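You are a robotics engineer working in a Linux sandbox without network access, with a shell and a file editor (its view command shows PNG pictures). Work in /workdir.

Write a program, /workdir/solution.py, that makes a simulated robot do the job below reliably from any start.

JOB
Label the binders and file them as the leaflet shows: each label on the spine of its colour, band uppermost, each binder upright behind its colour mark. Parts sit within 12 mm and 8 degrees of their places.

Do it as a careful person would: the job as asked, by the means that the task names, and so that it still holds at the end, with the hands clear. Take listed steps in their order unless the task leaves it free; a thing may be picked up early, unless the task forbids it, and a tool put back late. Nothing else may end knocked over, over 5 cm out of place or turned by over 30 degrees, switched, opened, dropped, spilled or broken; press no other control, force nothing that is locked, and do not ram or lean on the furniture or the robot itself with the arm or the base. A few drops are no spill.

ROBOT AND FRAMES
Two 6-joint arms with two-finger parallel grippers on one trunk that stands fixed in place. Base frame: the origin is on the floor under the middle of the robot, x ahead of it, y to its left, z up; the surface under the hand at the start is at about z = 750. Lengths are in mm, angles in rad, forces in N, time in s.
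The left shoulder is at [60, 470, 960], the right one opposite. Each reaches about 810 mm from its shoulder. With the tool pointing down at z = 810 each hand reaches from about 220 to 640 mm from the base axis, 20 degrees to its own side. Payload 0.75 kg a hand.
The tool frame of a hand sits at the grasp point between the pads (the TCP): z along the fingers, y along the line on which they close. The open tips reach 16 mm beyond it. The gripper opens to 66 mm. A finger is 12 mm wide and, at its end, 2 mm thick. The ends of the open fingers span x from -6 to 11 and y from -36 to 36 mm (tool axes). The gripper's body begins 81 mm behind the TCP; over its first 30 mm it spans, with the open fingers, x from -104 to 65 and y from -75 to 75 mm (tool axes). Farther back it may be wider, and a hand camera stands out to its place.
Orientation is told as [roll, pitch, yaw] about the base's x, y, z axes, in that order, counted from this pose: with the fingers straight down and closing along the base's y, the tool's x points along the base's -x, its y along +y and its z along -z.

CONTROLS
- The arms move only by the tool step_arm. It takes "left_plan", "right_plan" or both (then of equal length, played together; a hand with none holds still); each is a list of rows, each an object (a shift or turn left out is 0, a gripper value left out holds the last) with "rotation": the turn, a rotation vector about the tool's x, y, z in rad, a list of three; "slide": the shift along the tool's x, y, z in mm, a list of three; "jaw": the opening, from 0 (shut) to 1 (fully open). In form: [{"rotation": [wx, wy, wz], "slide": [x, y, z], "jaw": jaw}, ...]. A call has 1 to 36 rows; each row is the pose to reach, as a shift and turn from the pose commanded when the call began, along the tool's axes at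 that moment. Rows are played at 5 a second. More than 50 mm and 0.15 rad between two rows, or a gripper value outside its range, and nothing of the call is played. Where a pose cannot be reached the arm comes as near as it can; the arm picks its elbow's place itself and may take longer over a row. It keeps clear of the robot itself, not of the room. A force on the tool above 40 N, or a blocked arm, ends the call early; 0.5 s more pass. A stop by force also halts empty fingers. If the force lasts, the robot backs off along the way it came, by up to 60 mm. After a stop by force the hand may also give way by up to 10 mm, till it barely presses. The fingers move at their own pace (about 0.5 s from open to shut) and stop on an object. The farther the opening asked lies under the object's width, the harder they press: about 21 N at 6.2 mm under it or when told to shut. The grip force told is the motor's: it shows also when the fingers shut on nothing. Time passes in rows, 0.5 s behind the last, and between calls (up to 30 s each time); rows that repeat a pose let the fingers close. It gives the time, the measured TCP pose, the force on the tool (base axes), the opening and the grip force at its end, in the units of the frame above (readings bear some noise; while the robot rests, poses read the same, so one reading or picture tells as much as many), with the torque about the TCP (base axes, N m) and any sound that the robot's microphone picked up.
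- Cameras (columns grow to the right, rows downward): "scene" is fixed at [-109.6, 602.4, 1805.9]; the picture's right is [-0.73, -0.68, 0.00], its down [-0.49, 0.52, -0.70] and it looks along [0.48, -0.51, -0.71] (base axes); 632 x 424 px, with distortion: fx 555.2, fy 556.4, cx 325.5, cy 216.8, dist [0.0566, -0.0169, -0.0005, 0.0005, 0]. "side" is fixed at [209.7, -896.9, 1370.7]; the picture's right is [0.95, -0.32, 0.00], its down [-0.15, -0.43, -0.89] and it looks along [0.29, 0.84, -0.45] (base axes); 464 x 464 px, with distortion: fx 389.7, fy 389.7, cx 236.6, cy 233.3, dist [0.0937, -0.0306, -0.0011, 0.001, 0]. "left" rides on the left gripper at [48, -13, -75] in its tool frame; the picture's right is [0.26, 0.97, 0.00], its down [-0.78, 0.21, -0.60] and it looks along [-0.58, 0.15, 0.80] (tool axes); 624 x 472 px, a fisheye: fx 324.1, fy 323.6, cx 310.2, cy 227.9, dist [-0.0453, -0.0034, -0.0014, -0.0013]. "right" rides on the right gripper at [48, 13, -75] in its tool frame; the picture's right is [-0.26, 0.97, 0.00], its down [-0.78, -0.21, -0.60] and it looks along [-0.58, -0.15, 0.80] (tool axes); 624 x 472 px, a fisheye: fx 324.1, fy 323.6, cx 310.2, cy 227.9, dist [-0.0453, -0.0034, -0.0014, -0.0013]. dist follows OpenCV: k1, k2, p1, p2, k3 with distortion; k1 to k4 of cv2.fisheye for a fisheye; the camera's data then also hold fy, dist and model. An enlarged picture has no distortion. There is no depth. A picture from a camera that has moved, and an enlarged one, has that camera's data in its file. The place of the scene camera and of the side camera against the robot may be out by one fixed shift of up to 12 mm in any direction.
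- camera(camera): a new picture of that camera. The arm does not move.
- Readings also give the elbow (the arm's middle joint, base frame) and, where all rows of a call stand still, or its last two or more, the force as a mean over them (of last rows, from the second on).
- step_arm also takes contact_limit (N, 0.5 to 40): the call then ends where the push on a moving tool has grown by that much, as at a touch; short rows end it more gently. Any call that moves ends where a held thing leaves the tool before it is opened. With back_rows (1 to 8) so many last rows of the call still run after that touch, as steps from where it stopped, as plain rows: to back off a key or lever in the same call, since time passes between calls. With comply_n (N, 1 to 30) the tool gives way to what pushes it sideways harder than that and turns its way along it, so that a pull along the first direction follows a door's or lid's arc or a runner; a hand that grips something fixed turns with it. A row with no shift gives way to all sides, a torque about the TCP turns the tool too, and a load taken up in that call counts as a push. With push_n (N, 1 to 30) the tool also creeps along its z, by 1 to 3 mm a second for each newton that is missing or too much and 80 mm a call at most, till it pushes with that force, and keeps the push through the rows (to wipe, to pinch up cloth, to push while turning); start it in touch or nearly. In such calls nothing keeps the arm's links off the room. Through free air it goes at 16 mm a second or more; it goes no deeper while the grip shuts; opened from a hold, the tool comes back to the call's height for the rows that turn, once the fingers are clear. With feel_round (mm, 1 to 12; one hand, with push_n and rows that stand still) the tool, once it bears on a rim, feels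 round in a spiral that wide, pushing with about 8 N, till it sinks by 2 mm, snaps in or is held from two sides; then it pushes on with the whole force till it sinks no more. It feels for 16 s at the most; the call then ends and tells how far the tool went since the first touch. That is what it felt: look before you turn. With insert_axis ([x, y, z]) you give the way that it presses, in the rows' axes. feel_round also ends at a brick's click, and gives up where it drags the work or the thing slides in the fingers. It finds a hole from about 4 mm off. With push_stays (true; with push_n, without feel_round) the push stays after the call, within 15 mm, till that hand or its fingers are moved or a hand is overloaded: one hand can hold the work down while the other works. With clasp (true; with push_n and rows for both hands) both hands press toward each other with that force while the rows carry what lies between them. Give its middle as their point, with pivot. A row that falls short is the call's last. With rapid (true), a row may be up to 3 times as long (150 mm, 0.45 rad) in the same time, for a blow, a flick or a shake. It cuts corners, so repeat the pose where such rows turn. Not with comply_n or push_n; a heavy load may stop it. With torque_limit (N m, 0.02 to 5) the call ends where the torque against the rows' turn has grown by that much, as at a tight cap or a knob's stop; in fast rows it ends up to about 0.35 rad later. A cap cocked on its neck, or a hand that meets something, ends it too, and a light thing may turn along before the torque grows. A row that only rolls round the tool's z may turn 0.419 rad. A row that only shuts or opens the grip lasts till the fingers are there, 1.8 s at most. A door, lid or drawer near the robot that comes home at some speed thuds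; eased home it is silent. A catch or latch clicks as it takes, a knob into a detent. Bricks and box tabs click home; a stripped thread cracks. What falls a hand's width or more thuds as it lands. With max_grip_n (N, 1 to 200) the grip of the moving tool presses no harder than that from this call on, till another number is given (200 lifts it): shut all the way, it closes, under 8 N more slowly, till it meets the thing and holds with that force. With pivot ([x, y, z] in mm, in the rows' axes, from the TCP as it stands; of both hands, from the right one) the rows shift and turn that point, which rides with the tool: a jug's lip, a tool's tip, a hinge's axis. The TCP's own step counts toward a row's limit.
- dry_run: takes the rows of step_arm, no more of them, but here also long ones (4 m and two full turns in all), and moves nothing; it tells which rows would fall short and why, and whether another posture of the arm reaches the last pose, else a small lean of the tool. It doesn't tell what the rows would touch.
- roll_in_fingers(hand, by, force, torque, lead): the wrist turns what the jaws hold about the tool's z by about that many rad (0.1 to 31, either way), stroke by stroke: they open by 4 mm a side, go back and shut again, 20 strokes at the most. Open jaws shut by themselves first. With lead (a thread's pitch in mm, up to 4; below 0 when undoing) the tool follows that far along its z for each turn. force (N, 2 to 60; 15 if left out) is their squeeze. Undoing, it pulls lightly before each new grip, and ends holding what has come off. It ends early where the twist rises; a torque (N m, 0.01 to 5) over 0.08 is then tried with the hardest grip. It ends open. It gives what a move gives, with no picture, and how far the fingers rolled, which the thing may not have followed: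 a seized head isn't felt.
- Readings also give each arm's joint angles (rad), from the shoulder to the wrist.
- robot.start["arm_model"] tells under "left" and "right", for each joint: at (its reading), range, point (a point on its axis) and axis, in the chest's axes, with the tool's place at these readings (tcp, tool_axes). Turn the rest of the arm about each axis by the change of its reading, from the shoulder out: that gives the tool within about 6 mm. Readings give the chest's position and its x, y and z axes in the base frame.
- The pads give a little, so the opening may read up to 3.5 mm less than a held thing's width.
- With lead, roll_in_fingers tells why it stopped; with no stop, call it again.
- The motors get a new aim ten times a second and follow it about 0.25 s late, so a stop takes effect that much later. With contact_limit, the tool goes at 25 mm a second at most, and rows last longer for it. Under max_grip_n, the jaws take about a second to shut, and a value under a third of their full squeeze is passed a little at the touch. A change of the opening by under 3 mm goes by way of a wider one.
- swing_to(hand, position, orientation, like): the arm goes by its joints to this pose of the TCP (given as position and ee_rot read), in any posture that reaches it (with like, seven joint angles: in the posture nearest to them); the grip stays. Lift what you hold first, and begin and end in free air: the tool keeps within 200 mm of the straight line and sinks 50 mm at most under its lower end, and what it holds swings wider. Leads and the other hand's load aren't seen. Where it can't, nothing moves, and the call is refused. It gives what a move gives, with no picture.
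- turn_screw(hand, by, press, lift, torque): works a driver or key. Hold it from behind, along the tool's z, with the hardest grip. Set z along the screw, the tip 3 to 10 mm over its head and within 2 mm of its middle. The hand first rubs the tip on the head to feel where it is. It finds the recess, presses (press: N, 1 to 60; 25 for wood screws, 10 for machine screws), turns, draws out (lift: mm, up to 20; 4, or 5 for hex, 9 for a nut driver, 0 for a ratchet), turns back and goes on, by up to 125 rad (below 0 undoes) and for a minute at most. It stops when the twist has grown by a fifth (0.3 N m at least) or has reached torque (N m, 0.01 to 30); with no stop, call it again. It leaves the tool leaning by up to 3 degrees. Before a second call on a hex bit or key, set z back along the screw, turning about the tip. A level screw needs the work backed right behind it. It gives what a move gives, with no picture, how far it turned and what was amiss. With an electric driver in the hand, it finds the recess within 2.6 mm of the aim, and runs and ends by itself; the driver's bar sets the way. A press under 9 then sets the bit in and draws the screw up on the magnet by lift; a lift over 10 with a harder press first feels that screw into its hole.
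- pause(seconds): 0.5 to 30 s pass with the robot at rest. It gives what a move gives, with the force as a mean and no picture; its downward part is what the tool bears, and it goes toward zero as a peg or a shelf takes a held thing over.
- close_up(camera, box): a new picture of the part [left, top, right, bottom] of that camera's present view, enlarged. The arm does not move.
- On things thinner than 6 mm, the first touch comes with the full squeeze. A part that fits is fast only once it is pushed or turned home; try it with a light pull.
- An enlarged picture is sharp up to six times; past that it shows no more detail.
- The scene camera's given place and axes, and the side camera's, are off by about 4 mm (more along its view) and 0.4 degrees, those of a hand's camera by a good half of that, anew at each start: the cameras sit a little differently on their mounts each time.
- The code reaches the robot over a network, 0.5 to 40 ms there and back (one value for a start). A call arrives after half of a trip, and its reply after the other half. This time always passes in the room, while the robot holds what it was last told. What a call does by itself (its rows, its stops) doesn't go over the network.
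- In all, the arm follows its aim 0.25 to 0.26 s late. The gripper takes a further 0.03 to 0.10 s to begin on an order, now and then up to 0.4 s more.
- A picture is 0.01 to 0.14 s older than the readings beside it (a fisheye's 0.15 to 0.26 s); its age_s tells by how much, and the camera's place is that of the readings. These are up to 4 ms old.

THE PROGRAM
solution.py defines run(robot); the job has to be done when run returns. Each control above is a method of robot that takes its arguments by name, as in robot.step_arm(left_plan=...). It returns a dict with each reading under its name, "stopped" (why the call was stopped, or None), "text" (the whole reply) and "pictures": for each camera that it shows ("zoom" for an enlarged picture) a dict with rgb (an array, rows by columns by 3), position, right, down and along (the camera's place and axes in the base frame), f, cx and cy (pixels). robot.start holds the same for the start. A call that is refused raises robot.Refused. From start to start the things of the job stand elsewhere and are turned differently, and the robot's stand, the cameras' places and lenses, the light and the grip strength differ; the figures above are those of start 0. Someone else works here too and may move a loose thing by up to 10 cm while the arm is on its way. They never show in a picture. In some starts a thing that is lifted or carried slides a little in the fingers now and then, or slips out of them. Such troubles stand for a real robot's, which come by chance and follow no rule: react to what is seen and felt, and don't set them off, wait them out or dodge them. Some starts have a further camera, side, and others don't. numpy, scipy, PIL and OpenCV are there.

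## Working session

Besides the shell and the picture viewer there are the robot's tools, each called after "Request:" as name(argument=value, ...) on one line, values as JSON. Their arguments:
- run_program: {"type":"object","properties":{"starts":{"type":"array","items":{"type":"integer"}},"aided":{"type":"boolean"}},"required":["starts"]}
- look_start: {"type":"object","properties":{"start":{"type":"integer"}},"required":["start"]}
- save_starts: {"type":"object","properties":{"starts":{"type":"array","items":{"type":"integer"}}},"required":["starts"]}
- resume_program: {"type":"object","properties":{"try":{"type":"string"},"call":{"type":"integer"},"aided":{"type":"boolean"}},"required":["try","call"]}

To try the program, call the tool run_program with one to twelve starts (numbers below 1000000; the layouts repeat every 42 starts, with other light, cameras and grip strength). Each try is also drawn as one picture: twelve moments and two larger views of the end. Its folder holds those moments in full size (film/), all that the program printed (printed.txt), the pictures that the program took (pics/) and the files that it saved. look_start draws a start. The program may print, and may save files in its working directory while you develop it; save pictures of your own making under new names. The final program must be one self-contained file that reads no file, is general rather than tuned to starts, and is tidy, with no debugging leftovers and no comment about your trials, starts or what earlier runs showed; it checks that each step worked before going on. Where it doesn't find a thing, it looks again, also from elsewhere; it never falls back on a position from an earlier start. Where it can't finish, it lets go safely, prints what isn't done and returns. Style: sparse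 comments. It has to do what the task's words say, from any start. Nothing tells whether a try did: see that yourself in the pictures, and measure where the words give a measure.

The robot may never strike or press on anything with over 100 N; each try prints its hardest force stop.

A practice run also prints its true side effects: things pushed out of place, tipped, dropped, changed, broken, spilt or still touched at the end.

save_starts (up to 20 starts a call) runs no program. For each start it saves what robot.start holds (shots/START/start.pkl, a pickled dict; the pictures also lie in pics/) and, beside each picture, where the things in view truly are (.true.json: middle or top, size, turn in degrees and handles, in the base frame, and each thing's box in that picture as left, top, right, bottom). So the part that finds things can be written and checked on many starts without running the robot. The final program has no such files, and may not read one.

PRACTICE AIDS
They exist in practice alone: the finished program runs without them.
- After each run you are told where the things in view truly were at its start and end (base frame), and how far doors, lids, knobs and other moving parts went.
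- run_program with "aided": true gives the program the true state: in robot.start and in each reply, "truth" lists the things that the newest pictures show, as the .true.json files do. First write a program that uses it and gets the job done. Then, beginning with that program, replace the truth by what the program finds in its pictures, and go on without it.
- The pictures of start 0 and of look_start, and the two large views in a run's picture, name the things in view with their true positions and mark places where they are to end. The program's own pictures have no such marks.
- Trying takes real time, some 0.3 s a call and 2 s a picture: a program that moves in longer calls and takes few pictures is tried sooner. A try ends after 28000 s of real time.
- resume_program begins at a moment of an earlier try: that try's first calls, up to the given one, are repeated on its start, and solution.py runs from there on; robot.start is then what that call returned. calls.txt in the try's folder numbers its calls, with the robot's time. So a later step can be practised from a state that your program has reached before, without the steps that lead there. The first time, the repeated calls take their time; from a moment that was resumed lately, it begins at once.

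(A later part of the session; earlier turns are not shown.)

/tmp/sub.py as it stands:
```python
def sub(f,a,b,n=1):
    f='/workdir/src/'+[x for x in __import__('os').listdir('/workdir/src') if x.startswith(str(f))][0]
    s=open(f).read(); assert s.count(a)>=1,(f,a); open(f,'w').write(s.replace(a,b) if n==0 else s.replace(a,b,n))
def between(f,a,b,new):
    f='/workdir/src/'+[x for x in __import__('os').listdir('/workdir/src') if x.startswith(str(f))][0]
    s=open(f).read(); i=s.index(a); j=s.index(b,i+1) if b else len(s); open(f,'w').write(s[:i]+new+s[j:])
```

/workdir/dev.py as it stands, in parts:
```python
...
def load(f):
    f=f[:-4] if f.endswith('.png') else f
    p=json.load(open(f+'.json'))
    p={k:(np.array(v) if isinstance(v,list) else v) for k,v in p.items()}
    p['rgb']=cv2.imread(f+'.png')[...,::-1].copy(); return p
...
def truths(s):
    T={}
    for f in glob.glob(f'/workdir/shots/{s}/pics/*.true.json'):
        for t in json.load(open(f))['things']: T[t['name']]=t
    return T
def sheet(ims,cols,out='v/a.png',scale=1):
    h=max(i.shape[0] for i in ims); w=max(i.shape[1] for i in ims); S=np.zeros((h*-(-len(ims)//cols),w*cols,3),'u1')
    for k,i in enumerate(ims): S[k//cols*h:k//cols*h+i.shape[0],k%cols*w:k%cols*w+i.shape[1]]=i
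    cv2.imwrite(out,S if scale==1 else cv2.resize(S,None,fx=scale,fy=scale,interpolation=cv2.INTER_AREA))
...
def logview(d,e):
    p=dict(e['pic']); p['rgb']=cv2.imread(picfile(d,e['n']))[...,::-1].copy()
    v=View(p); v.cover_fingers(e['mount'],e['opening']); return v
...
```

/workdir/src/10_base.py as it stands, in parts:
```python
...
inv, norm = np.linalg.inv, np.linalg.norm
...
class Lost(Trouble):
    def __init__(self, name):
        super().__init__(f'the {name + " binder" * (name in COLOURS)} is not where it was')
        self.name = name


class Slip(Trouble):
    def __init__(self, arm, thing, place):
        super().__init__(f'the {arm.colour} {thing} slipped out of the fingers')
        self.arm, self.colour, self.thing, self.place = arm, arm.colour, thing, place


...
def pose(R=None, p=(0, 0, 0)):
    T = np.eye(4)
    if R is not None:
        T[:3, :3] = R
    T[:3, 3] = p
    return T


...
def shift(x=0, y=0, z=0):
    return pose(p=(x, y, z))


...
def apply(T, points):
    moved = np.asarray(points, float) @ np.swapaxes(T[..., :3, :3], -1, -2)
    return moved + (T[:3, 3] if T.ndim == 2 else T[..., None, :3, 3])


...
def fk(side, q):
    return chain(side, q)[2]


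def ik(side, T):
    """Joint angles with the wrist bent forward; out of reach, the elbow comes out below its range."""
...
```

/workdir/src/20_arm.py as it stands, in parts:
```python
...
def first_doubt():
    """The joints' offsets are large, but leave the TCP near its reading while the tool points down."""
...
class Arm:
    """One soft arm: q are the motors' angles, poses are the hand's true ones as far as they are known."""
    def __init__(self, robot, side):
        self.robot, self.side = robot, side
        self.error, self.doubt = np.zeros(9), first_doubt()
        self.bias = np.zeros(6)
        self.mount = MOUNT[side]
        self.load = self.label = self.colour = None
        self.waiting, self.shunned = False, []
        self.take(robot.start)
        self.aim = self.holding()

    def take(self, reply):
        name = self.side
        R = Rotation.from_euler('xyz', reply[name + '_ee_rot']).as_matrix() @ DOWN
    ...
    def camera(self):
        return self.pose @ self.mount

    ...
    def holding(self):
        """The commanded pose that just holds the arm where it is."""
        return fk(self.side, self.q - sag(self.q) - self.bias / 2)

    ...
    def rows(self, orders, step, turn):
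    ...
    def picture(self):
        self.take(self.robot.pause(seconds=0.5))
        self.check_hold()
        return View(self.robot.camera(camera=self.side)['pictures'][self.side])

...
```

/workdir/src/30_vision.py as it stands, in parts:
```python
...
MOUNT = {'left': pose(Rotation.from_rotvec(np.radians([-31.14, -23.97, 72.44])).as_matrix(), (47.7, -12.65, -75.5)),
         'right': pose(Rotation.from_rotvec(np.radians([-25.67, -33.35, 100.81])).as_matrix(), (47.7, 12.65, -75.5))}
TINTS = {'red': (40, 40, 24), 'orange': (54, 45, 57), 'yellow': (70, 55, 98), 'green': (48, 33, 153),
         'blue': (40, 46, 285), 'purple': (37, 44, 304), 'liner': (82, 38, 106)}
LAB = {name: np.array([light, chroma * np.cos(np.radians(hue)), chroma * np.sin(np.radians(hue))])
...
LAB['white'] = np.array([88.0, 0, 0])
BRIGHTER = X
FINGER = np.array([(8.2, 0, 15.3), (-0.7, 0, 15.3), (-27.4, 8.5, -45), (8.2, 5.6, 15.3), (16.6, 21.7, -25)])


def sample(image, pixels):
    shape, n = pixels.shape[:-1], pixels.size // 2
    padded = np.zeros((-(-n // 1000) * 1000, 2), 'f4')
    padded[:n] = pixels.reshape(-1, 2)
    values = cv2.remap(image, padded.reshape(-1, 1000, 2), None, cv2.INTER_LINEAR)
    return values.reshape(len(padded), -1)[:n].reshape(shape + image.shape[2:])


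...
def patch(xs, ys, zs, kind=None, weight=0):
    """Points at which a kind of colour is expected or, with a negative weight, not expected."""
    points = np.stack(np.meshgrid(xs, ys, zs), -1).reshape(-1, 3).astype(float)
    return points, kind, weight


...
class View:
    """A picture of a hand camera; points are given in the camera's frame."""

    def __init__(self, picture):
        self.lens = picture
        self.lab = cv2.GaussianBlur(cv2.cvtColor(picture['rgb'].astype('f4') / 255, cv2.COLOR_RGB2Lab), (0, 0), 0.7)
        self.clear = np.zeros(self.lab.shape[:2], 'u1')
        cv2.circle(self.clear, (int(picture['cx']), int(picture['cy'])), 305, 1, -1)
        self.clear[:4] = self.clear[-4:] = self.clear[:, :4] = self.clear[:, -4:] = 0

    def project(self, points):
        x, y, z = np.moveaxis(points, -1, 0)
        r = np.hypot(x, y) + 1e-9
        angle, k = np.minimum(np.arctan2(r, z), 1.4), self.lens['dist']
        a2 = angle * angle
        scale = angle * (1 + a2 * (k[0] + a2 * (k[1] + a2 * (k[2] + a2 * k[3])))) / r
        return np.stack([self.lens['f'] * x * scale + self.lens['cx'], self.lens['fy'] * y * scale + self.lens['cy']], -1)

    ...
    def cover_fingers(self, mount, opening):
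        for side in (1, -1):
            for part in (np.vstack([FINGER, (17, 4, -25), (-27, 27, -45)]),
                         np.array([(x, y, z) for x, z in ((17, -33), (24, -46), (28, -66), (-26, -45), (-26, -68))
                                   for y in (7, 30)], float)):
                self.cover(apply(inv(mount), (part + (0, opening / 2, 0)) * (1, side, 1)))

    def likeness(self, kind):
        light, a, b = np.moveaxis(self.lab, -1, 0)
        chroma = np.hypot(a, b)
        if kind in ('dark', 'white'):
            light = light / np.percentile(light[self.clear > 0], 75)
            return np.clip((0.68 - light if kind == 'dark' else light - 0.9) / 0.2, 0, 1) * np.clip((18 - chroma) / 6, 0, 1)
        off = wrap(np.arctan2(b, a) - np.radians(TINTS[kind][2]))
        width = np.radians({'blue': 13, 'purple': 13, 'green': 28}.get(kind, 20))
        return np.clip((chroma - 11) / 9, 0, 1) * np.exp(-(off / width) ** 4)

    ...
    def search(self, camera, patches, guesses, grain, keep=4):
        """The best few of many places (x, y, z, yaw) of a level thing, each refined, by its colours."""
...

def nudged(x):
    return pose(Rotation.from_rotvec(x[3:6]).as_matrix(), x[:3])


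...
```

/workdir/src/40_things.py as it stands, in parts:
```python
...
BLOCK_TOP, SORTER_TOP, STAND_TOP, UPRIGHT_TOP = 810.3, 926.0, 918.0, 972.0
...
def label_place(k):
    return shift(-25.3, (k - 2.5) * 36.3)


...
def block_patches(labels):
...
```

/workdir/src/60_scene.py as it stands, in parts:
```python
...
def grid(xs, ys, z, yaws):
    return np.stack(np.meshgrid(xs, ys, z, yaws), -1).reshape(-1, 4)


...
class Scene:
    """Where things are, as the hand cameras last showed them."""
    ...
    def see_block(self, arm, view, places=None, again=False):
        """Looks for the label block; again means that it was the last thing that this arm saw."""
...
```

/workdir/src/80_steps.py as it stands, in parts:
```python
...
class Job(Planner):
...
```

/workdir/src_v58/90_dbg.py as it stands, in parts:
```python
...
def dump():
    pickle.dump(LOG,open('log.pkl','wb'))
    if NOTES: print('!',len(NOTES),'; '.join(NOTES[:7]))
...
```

Request:
run_program(starts=[40,41,85,86,87,123])

```text
start 40: the program ran to its end; ended at 1027 s after 796 calls; force stops 0; side effects: none; picture: runs/067_start40/film.png
truly, at the start (base frame, mm): binder holder middle [495.0, -388.0, 845.0], turned -99.0 degrees; red binder middle [522.0, 294.0, 842.0], turned -92.0 degrees; red spine label middle [526.0, 64.0, 810.0], turned -71.0 degrees; blue binder middle [525.0, 426.0, 842.0], turned -92.0 degrees; blue spine label middle [560.0, -39.0, 810.0], turned -71.0 degrees; yellow binder middle [519.0, 206.0, 842.0], turned -92.0 degrees; yellow spine label middle [514.0, 98.0, 810.0], turned -71.0 degrees; green binder middle [524.0, 382.0, 842.0], turned -92.0 degrees; green spine label middle [572.0, -73.0, 810.0], turned -71.0 degrees; purple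 binder middle [520.0, 250.0, 842.0], turned -92.0 degrees; purple spine label middle [537.0, 30.0, 810.0], turned -71.0 degrees; orange binder middle [523.0, 338.0, 842.0], turned -92.0 degrees; orange spine label middle [549.0, -4.0, 810.0], turned -71.0 degrees; thumb cap middle [450.0, 790.0, 758.0], turned -90.0 degrees; lower shell middle [460.0, 603.0, 760.0], turned -90.0 degrees; battery cover middle [570.0, 603.0, 757.0], turned -90.0 degrees
truly, at the end (base frame, mm): binder holder middle [495.0, -388.0, 845.0], turned -99.0 degrees; red binder middle [509.0, -297.0, 867.0], turned -99.0 degrees; red spine label middle [426.0, -286.0, 902.0], turned -99.0 degrees; blue binder middle [504.0, -334.0, 867.0], turned -100.0 degrees; blue spine label middle [421.0, -320.0, 903.0], turned -100.0 degrees; yellow binder middle [499.0, -370.0, 867.0], turned -99.0 degrees; yellow spine label middle [416.0, -358.0, 904.0], turned -100.0 degrees; green binder middle [493.0, -408.0, 867.0], turned -99.0 degrees; green spine label middle [409.0, -394.0, 904.0], turned -99.0 degrees; purple binder middle [490.0, -445.0, 867.0], turned -100.0 degrees; purple spine label middle [407.0, -430.0, 902.0], turned -100.0 degrees; orange binder middle [480.0, -480.0, 867.0], turned -100.0 degrees; orange spine label middle [397.0, -465.0, 901.0], turned -100.0 degrees
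truly, parts that move: clip box lid turns from 0 (shut) to 150 (open) degrees: -0 at the start, -0 to -0 on the way, -0 at the end
Setback: the blue binder slipped out of the fingers
Setback: the orange binder slipped out of the fingers
All six binders are labelled and filed.

start 41: the program ran to its end; ended at 968 s after 722 calls; force stops 0; side effects: none; picture: runs/067_start41/film.png
truly, at the start (base frame, mm): binder holder middle [481.0, -375.0, 845.0], turned -77.0 degrees; red binder middle [515.0, 215.0, 842.0], turned -101.0 degrees; red spine label middle [407.0, -35.0, 810.0], turned -90.0 degrees; blue binder middle [539.0, 345.0, 842.0], turned -101.0 degrees; blue spine label middle [407.0, -143.0, 810.0], turned -90.0 degrees; yellow binder middle [499.0, 129.0, 842.0], turned -101.0 degrees; yellow spine label middle [406.0, 1.0, 810.0], turned -90.0 degrees; green binder middle [531.0, 302.0, 842.0], turned -101.0 degrees; green spine label middle [407.0, -179.0, 810.0], turned -90.0 degrees; purple binder middle [507.0, 172.0, 842.0], turned -101.0 degrees; purple spine label middle [407.0, -71.0, 810.0], turned -90.0 degrees; orange binder middle [523.0, 258.0, 842.0], turned -101.0 degrees; orange spine label middle [407.0, -107.0, 810.0], turned -90.0 degrees; label block middle [432.0, -89.0, 780.0], turned -90.0 degrees; leaflet middle [702.0, -36.0, 889.0], turned -90.0 degrees; slotted sorter middle [519.0, 237.0, 775.0], turned -101.0 degrees
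truly, at the end (base frame, mm): binder holder middle [481.0, -375.0, 845.0], turned -77.0 degrees; red binder middle [464.0, -286.0, 867.0], turned -76.0 degrees; red spine label middle [382.0, -305.0, 906.0], turned -76.0 degrees; blue binder middle [471.0, -320.0, 867.0], turned -76.0 degrees; blue spine label middle [389.0, -341.0, 905.0], turned -76.0 degrees; yellow binder middle [479.0, -358.0, 867.0], turned -76.0 degrees; yellow spine label middle [397.0, -378.0, 903.0], turned -76.0 degrees; green binder middle [486.0, -394.0, 867.0], turned -76.0 degrees; green spine label middle [403.0, -413.0, 905.0], turned -76.0 degrees; purple binder middle [494.0, -429.0, 867.0], turned -76.0 degrees; purple spine label middle [412.0, -449.0, 905.0], turned -76.0 degrees; orange binder middle [502.0, -467.0, 867.0], turned -76.0 degrees; orange spine label middle [420.0, -488.0, 905.0], turned -76.0 degrees; lower shell middle [460.0, 554.0, 760.0], turned -90.0 degrees
All six binders are labelled and filed.

start 85: the program ran to its end; ended at 1029 s after 775 calls; force stops 0; side effects: none; picture: runs/067_start85/film.png
truly, at the start (base frame, mm): binder holder middle [563.0, -376.0, 845.0], turned 13.0 degrees; red binder middle [451.0, 245.0, 842.0], turned -97.0 degrees; red spine label middle [460.0, -51.0, 810.0], turned -54.0 degrees; blue binder middle [467.0, 376.0, 842.0], turned -97.0 degrees; blue spine label middle [523.0, -138.0, 810.0], turned -54.0 degrees; yellow binder middle [441.0, 157.0, 842.0], turned -97.0 degrees; yellow spine label middle [439.0, -21.0, 810.0], turned -54.0 degrees; green binder middle [462.0, 332.0, 842.0], turned -97.0 degrees; green spine label middle [544.0, -168.0, 810.0], turned -54.0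 degrees; purple binder middle [446.0, 201.0, 842.0], turned -97.0 degrees; purple spine label middle [481.0, -80.0, 810.0], turned -54.0 degrees; orange binder middle [456.0, 288.0, 842.0], turned -97.0 degrees; orange spine label middle [502.0, -109.0, 810.0], turned -54.0 degrees; label block middle [512.0, -80.0, 780.0], turned -54.0 degrees; slotted sorter middle [454.0, 267.0, 775.0], turned -97.0 degrees; leaflet middle [726.0, -22.0, 889.0], turned -78.0 degrees
truly, at the end (base frame, mm): binder holder middle [548.0, -381.0, 845.0], turned 13.0 degrees; red binder middle [456.0, -397.0, 867.0], turned 12.0 degrees; red spine label middle [474.0, -479.0, 905.0], turned 12.0 degrees; blue binder middle [496.0, -396.0, 867.0], turned 12.0 degrees; blue spine label middle [513.0, -478.0, 905.0], turned 12.0 degrees; yellow binder middle [530.0, -384.0, 867.0], turned 12.0 degrees; yellow spine label middle [547.0, -467.0, 905.0], turned 12.0 degrees; green binder middle [565.0, -377.0, 867.0], turned 13.0 degrees; green spine label middle [583.0, -459.0, 905.0], turned 13.0 degrees; purple binder middle [602.0, -369.0, 867.0], turned 13.0 degrees; purple spine label middle [622.0, -451.0, 904.0], turned 13.0 degrees; orange binder middle [640.0, -359.0, 867.0], turned 13.0 degrees; orange spine label middle [658.0, -441.0, 903.0], turned 13.0 degrees
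All six binders are labelled and filed.

start 86: the program ran to its end; ended at 1041 s after 781 calls; force stops 0; side effects: none; picture: runs/067_start86/film.png
truly, at the start (base frame, mm): binder holder middle [607.0, -451.0, 845.0], turned 0.0 degrees; red binder middle [500.0, 246.0, 842.0], turned -63.0 degrees; red spine label middle [387.0, -52.0, 810.0], turned -72.0 degrees; blue binder middle [441.0, 364.0, 842.0], turned -63.0 degrees; blue spine label middle [421.0, -155.0, 810.0], turned -72.0 degrees; yellow binder middle [540.0, 167.0, 842.0], turned -63.0 degrees; yellow spine label middle [376.0, -18.0, 810.0], turned -72.0 degrees; green binder middle [461.0, 325.0, 842.0], turned -63.0 degrees; green spine label middle [432.0, -189.0, 810.0], turned -72.0 degrees; purple binder middle [520.0, 207.0, 842.0], turned -63.0 degrees; purple spine label middle [398.0, -86.0, 810.0], turned -72.0 degrees; orange binder middle [481.0, 285.0, 842.0], turned -63.0 degrees; orange spine label middle [409.0, -121.0, 810.0], turned -72.0 degrees; label block middle [428.0, -96.0, 780.0], turned -72.0 degrees; slotted sorter middle [490.0, 266.0, 775.0], turned -63.0 degrees; leaflet middle [666.0, -136.0, 889.0], turned -102.0 degrees
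truly, at the end (base frame, mm): binder holder middle [591.0, -441.0, 845.0], turned 3.0 degrees; red binder middle [500.0, -441.0, 867.0], turned 2.0 degrees; red spine label middle [502.0, -525.0, 905.0], turned 2.0 degrees; blue binder middle [536.0, -443.0, 867.0], turned 3.0 degrees; blue spine label middle [540.0, -527.0, 906.0], turned 3.0 degrees; yellow binder middle [578.0, -440.0, 867.0], turned 3.0 degrees; yellow spine label middle [582.0, -524.0, 904.0], turned 3.0 degrees; green binder middle [614.0, -441.0, 867.0], turned 3.0 degrees; green spine label middle [618.0, -525.0, 904.0], turned 3.0 degrees; purple binder middle [647.0, -434.0, 867.0], turned 4.0 degrees; purple spine label middle [653.0, -518.0, 905.0], turned 4.0 degrees; orange binder middle [685.0, -438.0, 867.0], turned 3.0 degrees; orange spine label middle [690.0, -522.0, 906.0], turned 3.0 degrees
truly, parts that move: clip box lid turns from 0 (shut) to 150 (open) degrees: -0 at the start, -0 to -0 on the way, -0 at the end
All six binders are labelled and filed.

start 87: the program ran to its end; ended at 61 s after 64 calls; force stops 0; side effects: none; picture: runs/067_start87/film.png
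truly, at the start (base frame, mm): binder holder middle [594.0, -431.0, 845.0], turned 38.0 degrees; red binder middle [460.0, 235.0, 842.0], turned -120.0 degrees; red spine label middle [522.0, -25.0, 810.0], turned -118.0 degrees; blue binder middle [526.0, 350.0, 842.0], turned -120.0 degrees; blue spine label middle [471.0, -120.0, 810.0], turned -118.0 degrees; yellow binder middle [417.0, 159.0, 842.0], turned -120.0 degrees; yellow spine label middle [539.0, 7.0, 810.0], turned -118.0 degrees; green binder middle [504.0, 311.0, 842.0], turned -120.0 degrees; green spine label middle [454.0, -152.0, 810.0], turned -118.0 degrees; purple binder middle [439.0, 197.0, 842.0], turned -120.0 degrees; purple spine label middle [505.0, -57.0, 810.0], turned -118.0 degrees; orange binder middle [482.0, 273.0, 842.0], turned -120.0 degrees; orange spine label middle [488.0, -88.0, 810.0], turned -118.0 degrees; label block middle [519.0, -85.0, 780.0], turned -118.0 degrees; slotted sorter middle [471.0, 254.0, 775.0], turned -120.0 degrees
truly, at the end (base frame, mm): binder holder middle [594.0, -431.0, 845.0], turned 38.0 degrees; red binder middle [460.0, 235.0, 842.0], turned -120.0 degrees; red spine label middle [522.0, -25.0, 810.0], turned -118.0 degrees; blue binder middle [526.0, 350.0, 842.0], turned -120.0 degrees; blue spine label middle [471.0, -120.0, 810.0], turned -118.0 degrees; yellow binder middle [417.0, 159.0, 842.0], turned -120.0 degrees; yellow spine label middle [539.0, 7.0, 810.0], turned -118.0 degrees; green binder middle [504.0, 311.0, 842.0], turned -120.0 degrees; green spine label middle [454.0, -152.0, 810.0], turned -118.0 degrees; purple binder middle [439.0, 197.0, 842.0], turned -120.0 degrees; purple spine label middle [505.0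, -57.0, 810.0], turned -118.0 degrees; orange binder middle [482.0, 273.0, 842.0], turned -120.0 degrees; orange spine label middle [488.0, -88.0, 810.0], turned -118.0 degrees; slotted sorter middle [471.0, 254.0, 775.0], turned -120.0 degrees; lower shell middle [460.0, 553.0, 760.0], turned -90.0 degrees
Setback: the label block is not to be seen
Setback: the label block is not to be seen
Setback: the label block is not to be seen
Not done: the red label is not on its binder; the red binder is not filed; the blue label is not on its binder; the blue binder is not filed; the yellow label is not on its binder; the yellow binder is not filed; the green label is not on its binder; the green binder is not filed; the purple label is not on its binder; the purple binder is not filed; the orange label is not on its binder; the orange binder is not filed

start 123: the program ran to its end; ended at 967 s after 751 calls; force stops 0; side effects: none; picture: runs/067_start123/film.png
truly, at the start (base frame, mm): binder holder middle [536.0, -400.0, 845.0], turned 78.0 degrees; red binder middle [454.0, 302.0, 842.0], turned -72.0 degrees; red spine label middle [455.0, 22.0, 810.0], turned -127.0 degrees; blue binder middle [415.0, 427.0, 842.0], turned -72.0 degrees; blue spine label middle [390.0, -65.0, 810.0], turned -127.0 degrees; yellow binder middle [481.0, 218.0, 842.0], turned -72.0 degrees; yellow spine label middle [477.0, 51.0, 810.0], turned -127.0 degrees; green binder middle [428.0, 385.0, 842.0], turned -72.0 degrees; green spine label middle [369.0, -93.0, 810.0], turned -127.0 degrees; purple binder middle [468.0, 260.0, 842.0], turned -72.0 degrees; purple spine label middle [434.0, -7.0, 810.0], turned -127.0 degrees; orange binder middle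 [441.0, 344.0, 842.0], turned -72.0 degrees; orange spine label middle [412.0, -36.0, 810.0], turned -127.0 degrees; label block middle [443.0, -37.0, 780.0], turned -127.0 degrees; leaflet middle [643.0, -45.0, 889.0], turned -82.0 degrees; slotted sorter middle [448.0, 323.0, 775.0], turned -72.0 degrees
truly, at the end (base frame, mm): binder holder middle [536.0, -400.0, 845.0], turned 78.0 degrees; red binder middle [512.0, -492.0, 867.0], turned 76.0 degrees; red spine label middle [594.0, -512.0, 904.0], turned 76.0 degrees; blue binder middle [524.0, -456.0, 867.0], turned 77.0 degrees; blue spine label middle [606.0, -475.0, 904.0], turned 77.0 degrees; yellow binder middle [535.0, -419.0, 867.0], turned 78.0 degrees; yellow spine label middle [618.0, -438.0, 904.0], turned 78.0 degrees; green binder middle [544.0, -383.0, 867.0], turned 78.0 degrees; green spine label middle [626.0, -399.0, 905.0], turned 78.0 degrees; purple binder middle [548.0, -344.0, 867.0], turned 78.0 degrees; purple spine label middle [631.0, -360.0, 903.0], turned 78.0 degrees; orange binder middle [561.0, -308.0, 867.0], turned 79.0 degrees; orange spine label middle [643.0, -324.0, 906.0], turned 79.0 degrees; slotted sorter middle [447.0, 323.0, 775.0], turned -72.0 degrees
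truly, parts that move: clip box lid turns from 0 (shut) to 150 (open) degrees: -0 at the start, -0 to -0 on the way, -0 at the end
All six binders are labelled and filed.
```

```bash
cd /workdir; ls runs/067_start87/pics/*.png | xargs -n1 basename | tr '\n' ' '; python3 - <<'E'
from dev import *
fs=[f for f in sorted(glob.glob('runs/067_start87/pics/*right.png')) if '/000_' not in f]
sheet([cv2.imread(f) for f in fs[:6]],3,scale=.8)
E
```

```text
000_left.png 000_right.png 000_scene.png 000_side.png 006_left.png 011_right.png 014_right.png 018_right.png 021_right.png 024_right.png 030_left.png 035_right.png 038_right.png 042_right.png 045_right.png 048_right.png 054_left.png 059_right.png 062_right.png 066_right.png 069_right.png 073_right.png 
```

View /workdir/v/a.png

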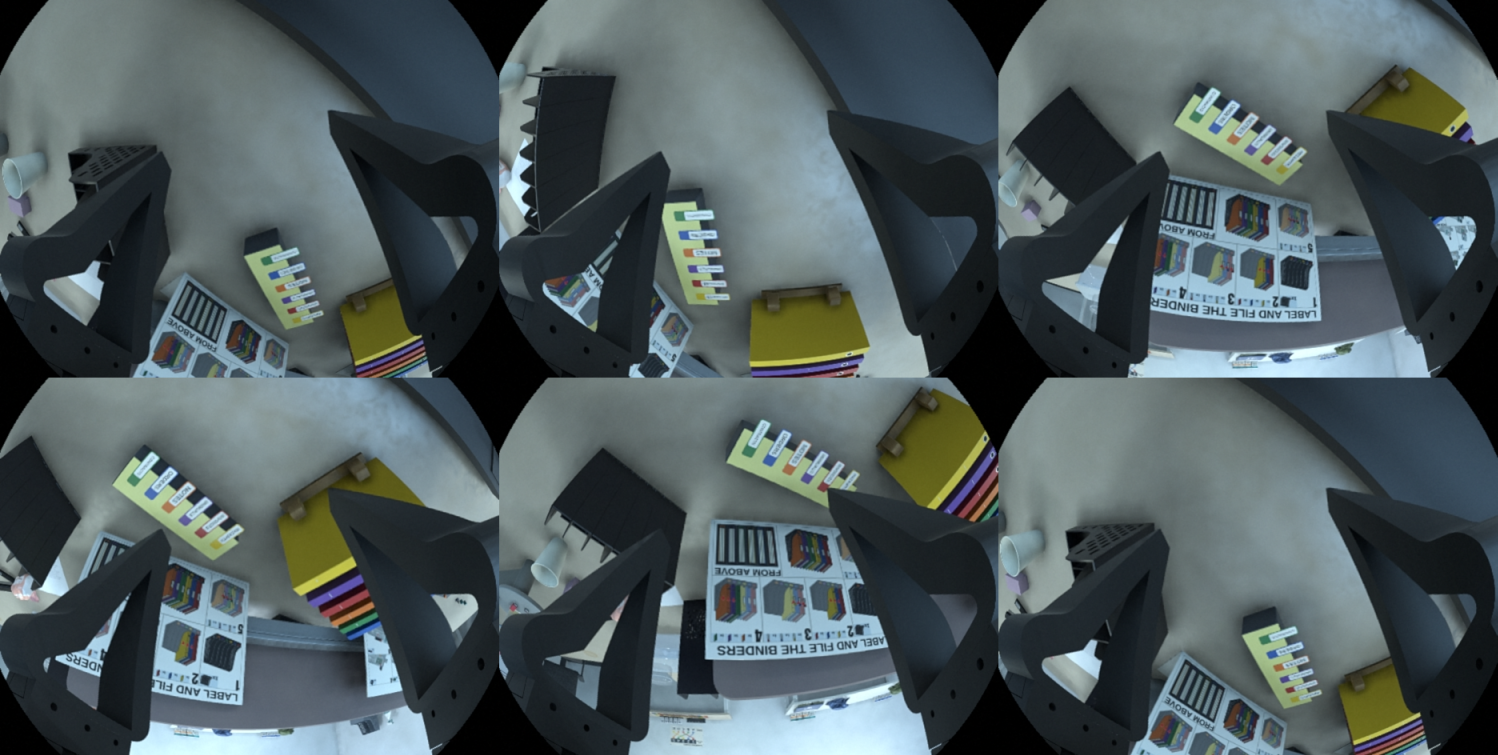

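```bash
cd /workdir; cat runs/067_start87/pics/018_right.json | head -c 900; echo; cat > /tmp/b87.py <<'E'
from dev import *
np.set_printoptions(precision=1,suppress=True,linewidth=160)
def camT(p): return pose(np.array([p['right'],p['down'],p['along']]).T,p['position'])
def fake(p,side='right'):
    A=Arm.__new__(Arm); A.side=side; A.error=np.zeros(9); A.doubt=first_doubt(); A.mount=MOUNT[side]; A.q=ik(side,camT(p)@inv(MOUNT[side])); return A
if __name__=='__main__':
  places = grid(np.arange(300, 690, 8), np.arange(-300, 200, 8), BLOCK_TOP, np.arange(-1.0, 1.01, 0.08))
  for n in (18,21,24,42,45):
    p=load(f'runs/067_start87/pics/{n:03d}_right'); v=View(p); A=fake(p); v.cover_fingers(A.mount,66)
    f=v.search(A.camera,block_patches({}),places,8,4); print(n,f)
    m=(v.lab[...,0]>55)&(np.hypot(v.lab[...,1],v.lab[...,2])>25)&(v.lab[...,1]<-12)&(v.lab[...,2]>10)
    l=np.median(v.lab[m],0); print(' liner',l,np.degrees(np.arctan2(l[2],l[1])),m.sum(),' all',np.median(v.lab[v.clear>0],0))
E
PYTHONPATH=/workdir python3 /tmp/b87.py
```

```text
{"position": [282.1, -130.7, 1168.6], "right": [-0.1402, 0.9895, 0.0331], "down": [0.7245, 0.0798, 0.6847], "along": [0.6749, 0.12, -0.7281], "f": 324.1, "cx": 310.2, "cy": 227.9, "fy": 323.6, "dist": [-0.0453, -0.0034, -0.0014, -0.0013], "model": "fisheye", "age_s": 0.181}Traceback (most recent call last):
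  File "/tmp/b87.py", line 1, in <module>
    from dev import *
  File "/workdir/dev.py", line 2, in <module>
    for _f in sorted(glob.glob('/workdir/src/[1-9][05]_*.py')): exec(compile(open(_f).read(),_f,'exec'))
                                                                ~~~~^^^^^^^^^^^^^^^^^^^^^^^^^^^^^^^^^^^^
  File "/workdir/src/10_base.py", line 5, in <module>
    import cv2
ModuleNotFoundError: No module named 'cv2'
```

```bash
cd /workdir; cp /tmp/b87.py b87.py; python3 b87.py
```

```text
18 [[369.2 187.1 813.9   0.4]
 [416.1 141.7 817.4   1.1]
 [392.7 160.3 804.3   0.6]
 [416.2 136.6 806.5   0.8]]
 liner [ 73.9 -17.3  21.3] 129.07098 3828  all [49.5 -5.  -3.4]
21 [[501.1 192.3 801.6  -0.8]
 [412.7 149.2 814.9   1. ]
 [432.2 137.2 812.8   1. ]
 [558.3 150.6 807.7  -1. ]]
 liner [ 77.  -17.5  22.4] 128.06033 4774  all [50.4 -5.1 -3.4]
24 [[426.8 147.6 804.6   1.1]
 [426.4 146.7 805.2   1.1]
 [433.3 143.7 805.2   1. ]
 [528.  173.7 807.   -0.4]]
 liner [ 72.4 -17.2  21.3] 128.88239 4177  all [48.  -5.  -3.4]
42 [[529.5 176.8 798.3  -0.7]
 [554.9 159.2 800.5  -0.9]
 [521.7 152.9 814.8  -0.6]
 [560.2 167.6 816.   -0.9]]
 liner [ 76.3 -17.5  22.2] 128.23979 4656  all [49.4 -4.9 -3.4]
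45 [[432.5 143.8 811.8   1. ]
 [426.9 202.2 812.   -0.5]
 [454.2 128.3 816.2   1. ]
 [400.1 167.6 803.4   1. ]]
 liner [ 71.7 -16.4  22.1] 126.593 5153  all [44.3 -4.8 -4.5]
```

```bash
cd /workdir; cat > wb.py <<'E'
from dev import *
import re
np.set_printoptions(precision=3,suppress=True,linewidth=170)
D={}
def lin(x): return x
for f in sorted(glob.glob('runs/0[4-6][0-9]*/log.pkl'),reverse=True):
    d=os.path.dirname(f); s=re.findall(r'start(\d+)',d)
    if not s or not os.path.exists(d+'/pics/000_left.png'): continue
    try: L=pickle.load(open(f,'rb'))
    except Exception: continue
    for side in ('left','right'):
        if (s[0],side) in D: continue
        es=[e for e in L if e['tag'][0]=='block' and e['side']==side and e['agree'].sum()>150 and e['agree'].sum()>0.7*e['shown'].sum()][:2]
        if not es or len(L)<100: continue
        try:
            p=load(d+f'/pics/000_{side}'); v=View(p); ring=v.clear.copy(); v.cover_fingers(MOUNT[side],66)
            fing=cv2.erode((ring&(1-v.clear)).astype('u1'),np.ones((21,21)))>0
            rgb=p['rgb'].astype('f4'); r=dict(scene=rgb[v.clear>0][::20],fing=rgb[fing][::5])
            e=es[0]; w=logview(d,e); x=e['x']
            cam=shift(*(e['error']+x[:9])[6:])@fk(side,e['q']+(e['error']+x[:9])[:6])@e['mount']; T=inv(cam)@e['place']
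            im=w.lens['rgb'].astype('f4')
            def at(P):
                u=w.project(apply(T,P)); ok=sample(w.clear,u)>0
                return np.median(sample(im,u)[ok],0) if ok.any() else np.full(3,np.nan)
            r['liner']=at(patch(20,np.arange(-100,101,10),0)[0])
            ws=np.vstack([apply(label_place(k),patch(np.arange(-28,12,3),[-5.5,5.5],0)[0]) for k in range(6)]); u=w.project(apply(T,ws)); c=sample(im,u)[sample(w.clear,u)>0]
            r['white']=np.median(c[c.sum(1)>np.percentile(c.sum(1),60)],0)
            for k,cn in enumerate(('green','blue','orange','purple','red','yellow')): r[cn]=at(apply(label_place(k)@shift(24),patch([-4,0,4],[-4,0,4],0)[0]))
            ring=View(w.lens).clear; r['scene2']=im[w.clear>0][::20]; r['fing2']=im[cv2.erode((ring&(1-w.clear)).astype('u1'),np.ones((21,21)))>0][::5]
            D[s[0],side]=r
        except Exception as ex: print(d,ex)
pickle.dump(D,open('/tmp/wb.pkl','wb')); print(len(D))
E
time python3 wb.py; cat > wb2.py <<'E'
import pickle,numpy as np,cv2
np.set_printoptions(precision=1,suppress=True,linewidth=170)
D=pickle.load(open('/tmp/wb.pkl','rb')); K=list(D)
def chrom(c): c=np.log(np.asarray(c)+1); return c-c.mean(-1,keepdims=True)
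refs={'none':lambda r:np.zeros(3),'white':lambda r:chrom(r['white'])}
for k in ('scene','fing','scene2','fing2'): refs[k]=lambda r,k=k:np.median(chrom(r[k]),0)
refs['both']=lambda r:(refs['scene'](r)+refs['fing'](r))/2
names=('liner','white','red','orange','yellow','green','blue','purple')
print(names)
for n,f in refs.items():
    C=np.array([f(D[k]) for k in K]); m=C.mean(0); G=np.exp(m-C)
    out=[];rng=[]
    for c in names:
        x=np.array([D[k][c] for k in K])*G/255; x=x[~np.isnan(x).any(1)]
        lab=cv2.cvtColor(np.clip(x,0,1)[None].astype('f4'),cv2.COLOR_RGB2Lab)[0]; h=np.degrees(np.arctan2(lab[:,2],lab[:,1]))%360
        if c=='white': out.append(lab[:,1:].std(0).mean()); continue
        out.append(h.std()); rng.append(np.percentile(h,[0,50,100]).round().astype(int).tolist())
    print(n,(m*100),'sd',C.std(0)*100,np.array(out)); print('    ',rng)
E
python3 wb2.py
```

```text
64
('liner', 'white', 'red', 'orange', 'yellow', 'green', 'blue', 'purple')
none [0. 0. 0.] sd [0. 0. 0.] [5.  3.  3.  1.9 3.  3.6 1.8 2. ]
     [[98, 115, 130], [17, 26, 33], [53, 57, 64], [86, 97, 105], [142, 152, 169], [281, 286, 289], [299, 304, 313]]
white [-5.4  0.9  4.5] sd [3.  1.2 2.8] [2.  0.5 2.5 1.3 1.3 2.2 1.3 1.1]
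     [[111, 115, 121], [17, 27, 30], [52, 57, 59], [95, 97, 100], [149, 151, 162], [282, 286, 290], [301, 304, 306]]
scene [-1.1  1.4  0.1] sd [3.7 1.  3.6] [1.8 2.  2.4 1.3 1.1 2.2 1.1 1.1]
     [[112, 116, 119], [19, 27, 30], [53, 57, 59], [94, 97, 99], [148, 151, 162], [282, 286, 288], [302, 304, 306]]
fing [-8.7  0.8  8. ] sd [3.8 1.2 3.8] [1.8 2.  2.2 1.4 1.1 2.2 1.2 0.8]
     [[110, 115, 119], [19, 27, 30], [53, 57, 60], [94, 97, 99], [146, 151, 161], [281, 286, 288], [301, 304, 306]]
scene2 [-2.   1.4  1.6] sd [3.8 1.  3.9] [2.3 2.1 2.2 1.4 1.4 2.3 1.5 1.1]
     [[107, 116, 118], [21, 26, 30], [52, 57, 59], [92, 97, 99], [142, 151, 160], [282, 286, 289], [301, 304, 307]]
fing2 [-8.5  0.7  7.9] sd [3.7 1.2 3.7] [2.  1.9 2.1 1.4 1.2 2.  1.2 1. ]
     [[110, 115, 121], [19, 27, 30], [53, 57, 60], [94, 97, 100], [147, 151, 160], [281, 286, 288], [301, 304, 306]]
both [-4.9  1.1  4.1] sd [3.7 1.1 3.6] [1.5 1.9 2.2 1.4 0.9 2.1 1.1 0.9]
     [[111, 115, 120], [19, 27, 30], [53, 57, 59], [94, 97, 99], [147, 151, 162], [282, 286, 288], [302, 304, 306]]
real	0m12.546s
user	0m4.863s
sys	0m1.015s
```

```bash
cd /workdir; python3 - <<'E'
exec(open('/tmp/sub.py').read())
sub(30,"'red': (40, 40, 24)","'red': (40, 40, 26)")
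sub(30,"'liner': (82, 38, 106)}","'liner': (82, 38, 115)}")
sub(30,"{'blue': 13, 'purple': 13, 'green': 28}","{'blue': 13, 'purple': 13, 'liner': 16, 'green': 28}")
sub(30,'''    def __init__(self, picture):
        self.lens = picture
        self.lab = cv2.GaussianBlur(cv2.cvtColor(picture['rgb'].astype('f4') / 255, cv2.COLOR_RGB2Lab), (0, 0), 0.7)
''','''    def __init__(self, picture, gains=1.0):
        self.lens = picture
        rgb = np.minimum(picture['rgb'] / 255 * gains, 1).astype('f4')
        self.lab = cv2.GaussianBlur(cv2.cvtColor(rgb, cv2.COLOR_RGB2Lab), (0, 0), 0.7)
''')
sub(30,'''def nudged(x):''','''def colour_gains(picture, mount, opening):
    """What takes a camera's colour cast out, judged by the grey fingers."""
    view = View(picture)
    whole = view.clear.copy()
    view.cover_fingers(mount, opening)
    logs = np.log(picture['rgb'][cv2.erode(whole - view.clear, np.ones((21, 21))) > 0] + 1.0)
    return np.exp(np.clip(FINGER_TINT - np.median(logs - logs.mean(1, keepdims=True), 0), -0.16, 0.16))


def nudged(x):''')
sub(30,"BRIGHTER = X\n","BRIGHTER = X\nFINGER_TINT = np.array([-0.087, 0.008, 0.08])\n")
sub(20,"        self.aim = self.holding()\n\n    def take","        self.aim = self.holding()\n        self.gains = colour_gains(robot.start['pictures'][side], self.mount, self.opening)\n\n    def take")
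sub(20,"View(self.robot.camera(camera=self.side)['pictures'][self.side])","View(self.robot.camera(camera=self.side)['pictures'][self.side], self.gains)")
E
cat > b88.py <<'E'
from b87 import *
import re
places = grid(np.arange(300, 690, 8), np.arange(-300, 200, 8), BLOCK_TOP, np.arange(-1.0, 1.01, 0.08))
import builtins
done=set(); rows=[]
for d in sorted(glob.glob('runs/0[4-6][0-9]_start*'),reverse=True):
    s=int(re.findall(r'start(\d+)',d)[0])
    if s in done or not os.path.exists(d+'/pics/000_right.png'): continue
    fs=[f for f in sorted(glob.glob(d+'/pics/0[0-2]*_right.json'))[1:] if norm(np.array(json.load(open(f))['position'])-(282,-131,1169))<15]
    if not fs: continue
    done.add(s); g=colour_gains(load(d+'/pics/000_right'),MOUNT['right'],66)
    p=load(fs[0][:-5]); v=View(p,g); A=fake(p); v.cover_fingers(A.mount,66)
    J=Job.__new__(Job); J.block=None; J.labels={}; J.seen_by={}; J.binders={}; J.filed=set()
    log=[]; Scene.see_block.__globals__['DBG']=lambda *a,**k:log.append(a)
    ok=J.see_block(A,v,places); t=truths(s%42).get('label block')
    rows.append((s,ok,*log[0][2:4],round(norm(J.block[:2,3]-t['centre'][:2])) if ok and t else -1,round(g[0]/g[2],2)))
print(len(rows),sum(r[1] for r in rows)); print([(r[0],int(r[2]),float(r[3]),r[4],float(r[5])) for r in rows if not r[1] or r[3]<0.9 or r[2]<75 or r[0]==87]); print(max(r[4] for r in rows))
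E
time python3 b88.py
```

```text
38 38
[(87, 97, 1.0, 6, 1.18), (40, 63, 1.0, -1, 1.04), (76, 64, 0.91, 28, 1.05), (75, 73, 1.0, 30, 0.98), (64, 65, 0.97, 12, 0.97), (59, 66, 1.0, 4, 0.89), (54, 65, 0.93, 27, 1.0), (80, 80, 0.85, 37, 0.97), (70, 70, 1.0, 4, 0.94), (48, 84, 0.87, 23, 1.08)]
37
real	0m23.039s
user	0m17.149s
sys	0m0.913s
```

Request:
save_starts(starts=[200,201,202,203,204,205,206,207,208,209,210,211,212,213,214,215,216,217,218,219])

```text
shots/200: start.pkl, pics/000_scene.true.json, pics/000_right.true.json, pics/000_left.true.json, pics/000_side.true.json
shots/201: start.pkl, pics/000_scene.true.json, pics/000_right.true.json, pics/000_left.true.json, pics/000_side.true.json
shots/202: start.pkl, pics/000_scene.true.json, pics/000_right.true.json, pics/000_left.true.json, pics/000_side.true.json
shots/203: start.pkl, pics/000_scene.true.json, pics/000_right.true.json, pics/000_left.true.json, pics/000_side.true.json
shots/204: start.pkl, pics/000_scene.true.json, pics/000_right.true.json, pics/000_left.true.json, pics/000_side.true.json
shots/205: start.pkl, pics/000_scene.true.json, pics/000_right.true.json, pics/000_left.true.json, pics/000_side.true.json
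shots/206: start.pkl, pics/000_scene.true.json, pics/000_right.true.json, pics/000_left.true.json, pics/000_side.true.json
shots/207: start.pkl, pics/000_scene.true.json, pics/000_right.true.json, pics/000_left.true.json, pics/000_side.true.json
shots/208: start.pkl, pics/000_scene.true.json, pics/000_right.true.json, pics/000_left.true.json, pics/000_side.true.json
shots/209: start.pkl, pics/000_scene.true.json, pics/000_right.true.json, pics/000_left.true.json, pics/000_side.true.json
shots/210: start.pkl, pics/000_scene.true.json, pics/000_right.true.json, pics/000_left.true.json, pics/000_side.true.json
shots/211: start.pkl, pics/000_scene.true.json, pics/000_right.true.json, pics/000_left.true.json, pics/000_side.true.json
shots/212: start.pkl, pics/000_scene.true.json, pics/000_right.true.json, pics/000_left.true.json, pics/000_side.true.json
shots/213: start.pkl, pics/000_scene.true.json, pics/000_right.true.json, pics/000_left.true.json, pics/000_side.true.json
shots/214: start.pkl, pics/000_scene.true.json, pics/000_right.true.json, pics/000_left.true.json, pics/000_side.true.json
shots/215: start.pkl, pics/000_scene.true.json, pics/000_right.true.json, pics/000_left.true.json, pics/000_side.true.json
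shots/216: start.pkl, pics/000_scene.true.json, pics/000_right.true.json, pics/000_left.true.json, pics/000_side.true.json
shots/217: start.pkl, pics/000_scene.true.json, pics/000_right.true.json, pics/000_left.true.json, pics/000_side.true.json
shots/218: start.pkl, pics/000_scene.true.json, pics/000_right.true.json, pics/000_left.true.json, pics/000_side.true.json
shots/219: start.pkl, pics/000_scene.true.json, pics/000_right.true.json, pics/000_left.true.json, pics/000_side.true.json
```

Request:
save_starts(starts=[220,221,222,223,224,225,226,227,228,229,230,231,232,233,234,235,236,237,238,239])

```text
shots/220: start.pkl, pics/000_scene.true.json, pics/000_right.true.json, pics/000_left.true.json, pics/000_side.true.json
shots/221: start.pkl, pics/000_scene.true.json, pics/000_right.true.json, pics/000_left.true.json, pics/000_side.true.json
shots/222: start.pkl, pics/000_scene.true.json, pics/000_right.true.json, pics/000_left.true.json, pics/000_side.true.json
shots/223: start.pkl, pics/000_scene.true.json, pics/000_right.true.json, pics/000_left.true.json, pics/000_side.true.json
shots/224: start.pkl, pics/000_scene.true.json, pics/000_right.true.json, pics/000_left.true.json, pics/000_side.true.json
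shots/225: start.pkl, pics/000_scene.true.json, pics/000_right.true.json, pics/000_left.true.json, pics/000_side.true.json
shots/226: start.pkl, pics/000_scene.true.json, pics/000_right.true.json, pics/000_left.true.json, pics/000_side.true.json
shots/227: start.pkl, pics/000_scene.true.json, pics/000_right.true.json, pics/000_left.true.json, pics/000_side.true.json
shots/228: start.pkl, pics/000_scene.true.json, pics/000_right.true.json, pics/000_left.true.json, pics/000_side.true.json
shots/229: start.pkl, pics/000_scene.true.json, pics/000_right.true.json, pics/000_left.true.json, pics/000_side.true.json
shots/230: start.pkl, pics/000_scene.true.json, pics/000_right.true.json, pics/000_left.true.json, pics/000_side.true.json
shots/231: start.pkl, pics/000_scene.true.json, pics/000_right.true.json, pics/000_left.true.json, pics/000_side.true.json
shots/232: start.pkl, pics/000_scene.true.json, pics/000_right.true.json, pics/000_left.true.json, pics/000_side.true.json
shots/233: start.pkl, pics/000_scene.true.json, pics/000_right.true.json, pics/000_left.true.json, pics/000_side.true.json
shots/234: start.pkl, pics/000_scene.true.json, pics/000_right.true.json, pics/000_left.true.json, pics/000_side.true.json
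shots/235: start.pkl, pics/000_scene.true.json, pics/000_right.true.json, pics/000_left.true.json, pics/000_side.true.json
shots/236: start.pkl, pics/000_scene.true.json, pics/000_right.true.json, pics/000_left.true.json, pics/000_side.true.json
shots/237: start.pkl, pics/000_scene.true.json, pics/000_right.true.json, pics/000_left.true.json, pics/000_side.true.json
shots/238: start.pkl, pics/000_scene.true.json, pics/000_right.true.json, pics/000_left.true.json, pics/000_side.true.json
shots/239: start.pkl, pics/000_scene.true.json, pics/000_right.true.json, pics/000_left.true.json, pics/000_side.true.json
```

```bash
cd /workdir; cat > ext.py <<'E'
from dev import *
import re
np.set_printoptions(precision=2,suppress=True,linewidth=170)
def feats(d):
    out=[]
    for side in ('left','right'):
        p=load(d+f'/pics/000_{side}'); g=colour_gains(p,MOUNT[side],66); v=View(p); v.cover_fingers(MOUNT[side],66)
        G=p['rgb'].astype('f4').mean(2); c=v.clear>0
        grad=lambda s:np.hypot(*np.gradient(cv2.GaussianBlur(G,(0,0),s)))
        a,b=grad(0.5),grad(2); top=c&(b>np.percentile(b[c],98))
        noise=np.median(np.abs(G-cv2.GaussianBlur(G,(0,0),1.5))[c&(b<np.percentile(b[c],30))])
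        out+= [np.log(g[0]/g[2]),np.log(g[1]),np.median(v.lab[...,0][c]),np.percentile(a[top],80)/np.percentile(b[top],80),noise]
    return out
new={s:feats(f'shots/{s}') for s in range(200,240)}
old={}
for d in glob.glob('runs/0[5-6][0-9]_start*'):
    s=int(re.findall(r'start(\d+)',d)[0])
    if s not in old and os.path.exists(d+'/pics/000_left.png'): old[s]=feats(d)
N=np.array(list(new.values())); O=np.array(list(old.values()))
print('cast green L sharp noise | x2'); print(np.percentile(O,[0,50,100],axis=0)); print(np.percentile(N,[0,50,100],axis=0))
print('argmin',200+N.argmin(0)); print('argmax',200+N.argmax(0))
lo,hi=O.min(0),O.max(0); ex=np.maximum(lo-N,N-hi)/(hi-lo)
for k in np.argsort(-ex.max(1))[:8]: print(200+k,(200+k)%42,ex[k].argmax(),N[k])
E
python3 ext.py
```

```text
cast green L sharp noise | x2
[[-0.2  -0.02 38.84  1.69  0.38 -0.25 -0.03 40.58  1.62  0.37]
 [ 0.01 -0.   52.67  2.14  0.65  0.01  0.   49.14  2.03  0.6 ]
 [ 0.22  0.02 70.46  2.85  1.36  0.17  0.02 62.61  2.37  1.4 ]]
[[-0.17 -0.03 35.39  1.77  0.36 -0.16 -0.02 36.23  1.68  0.35]
 [ 0.01 -0.   50.75  2.17  0.67  0.01 -0.   50.45  2.03  0.67]
 [ 0.18  0.01 73.66  2.55  1.4   0.16  0.02 64.53  2.38  1.39]]
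argmin [237 218 237 220 202 202 219 237 233 212]
argmax [218 207 206 203 208 219 213 203 205 226]
237 27 7 [-0.17  0.01 35.39  2.23  0.69 -0.02  0.01 36.23  1.77  0.38]
218 8 1 [ 0.18 -0.03 51.43  1.96  0.56  0.01 -0.01 52.9   1.99  0.95]
202 34 1 [-0.06 -0.03 46.75  2.07  0.36 -0.16 -0.01 54.81  2.17  0.84]
206 38 2 [-0.04 -0.   73.66  2.25  0.72 -0.   -0.   54.38  1.84  0.55]
229 19 7 [ 0.04  0.01 38.55  2.05  0.38  0.    0.02 38.62  1.99  0.72]
203 35 7 [-0.01 -0.   72.42  2.55  1.09  0.02 -0.   64.53  2.09  0.9 ]
208 40 4 [-0.02 -0.01 53.77  2.13  1.4   0.06 -0.01 54.56  1.96  1.13]
232 22 7 [-0.02 -0.   45.05  2.19  0.46  0.07 -0.02 39.87  1.74  0.98]
```

```bash
cd /workdir; cp -r src src_v59; python3 strip.py; python3 -c "import solution"
```

```text
unused local model T
unused local model T
unused local model T
undefined set()
2513 lines; over 130: 0 ; semicolons []
```

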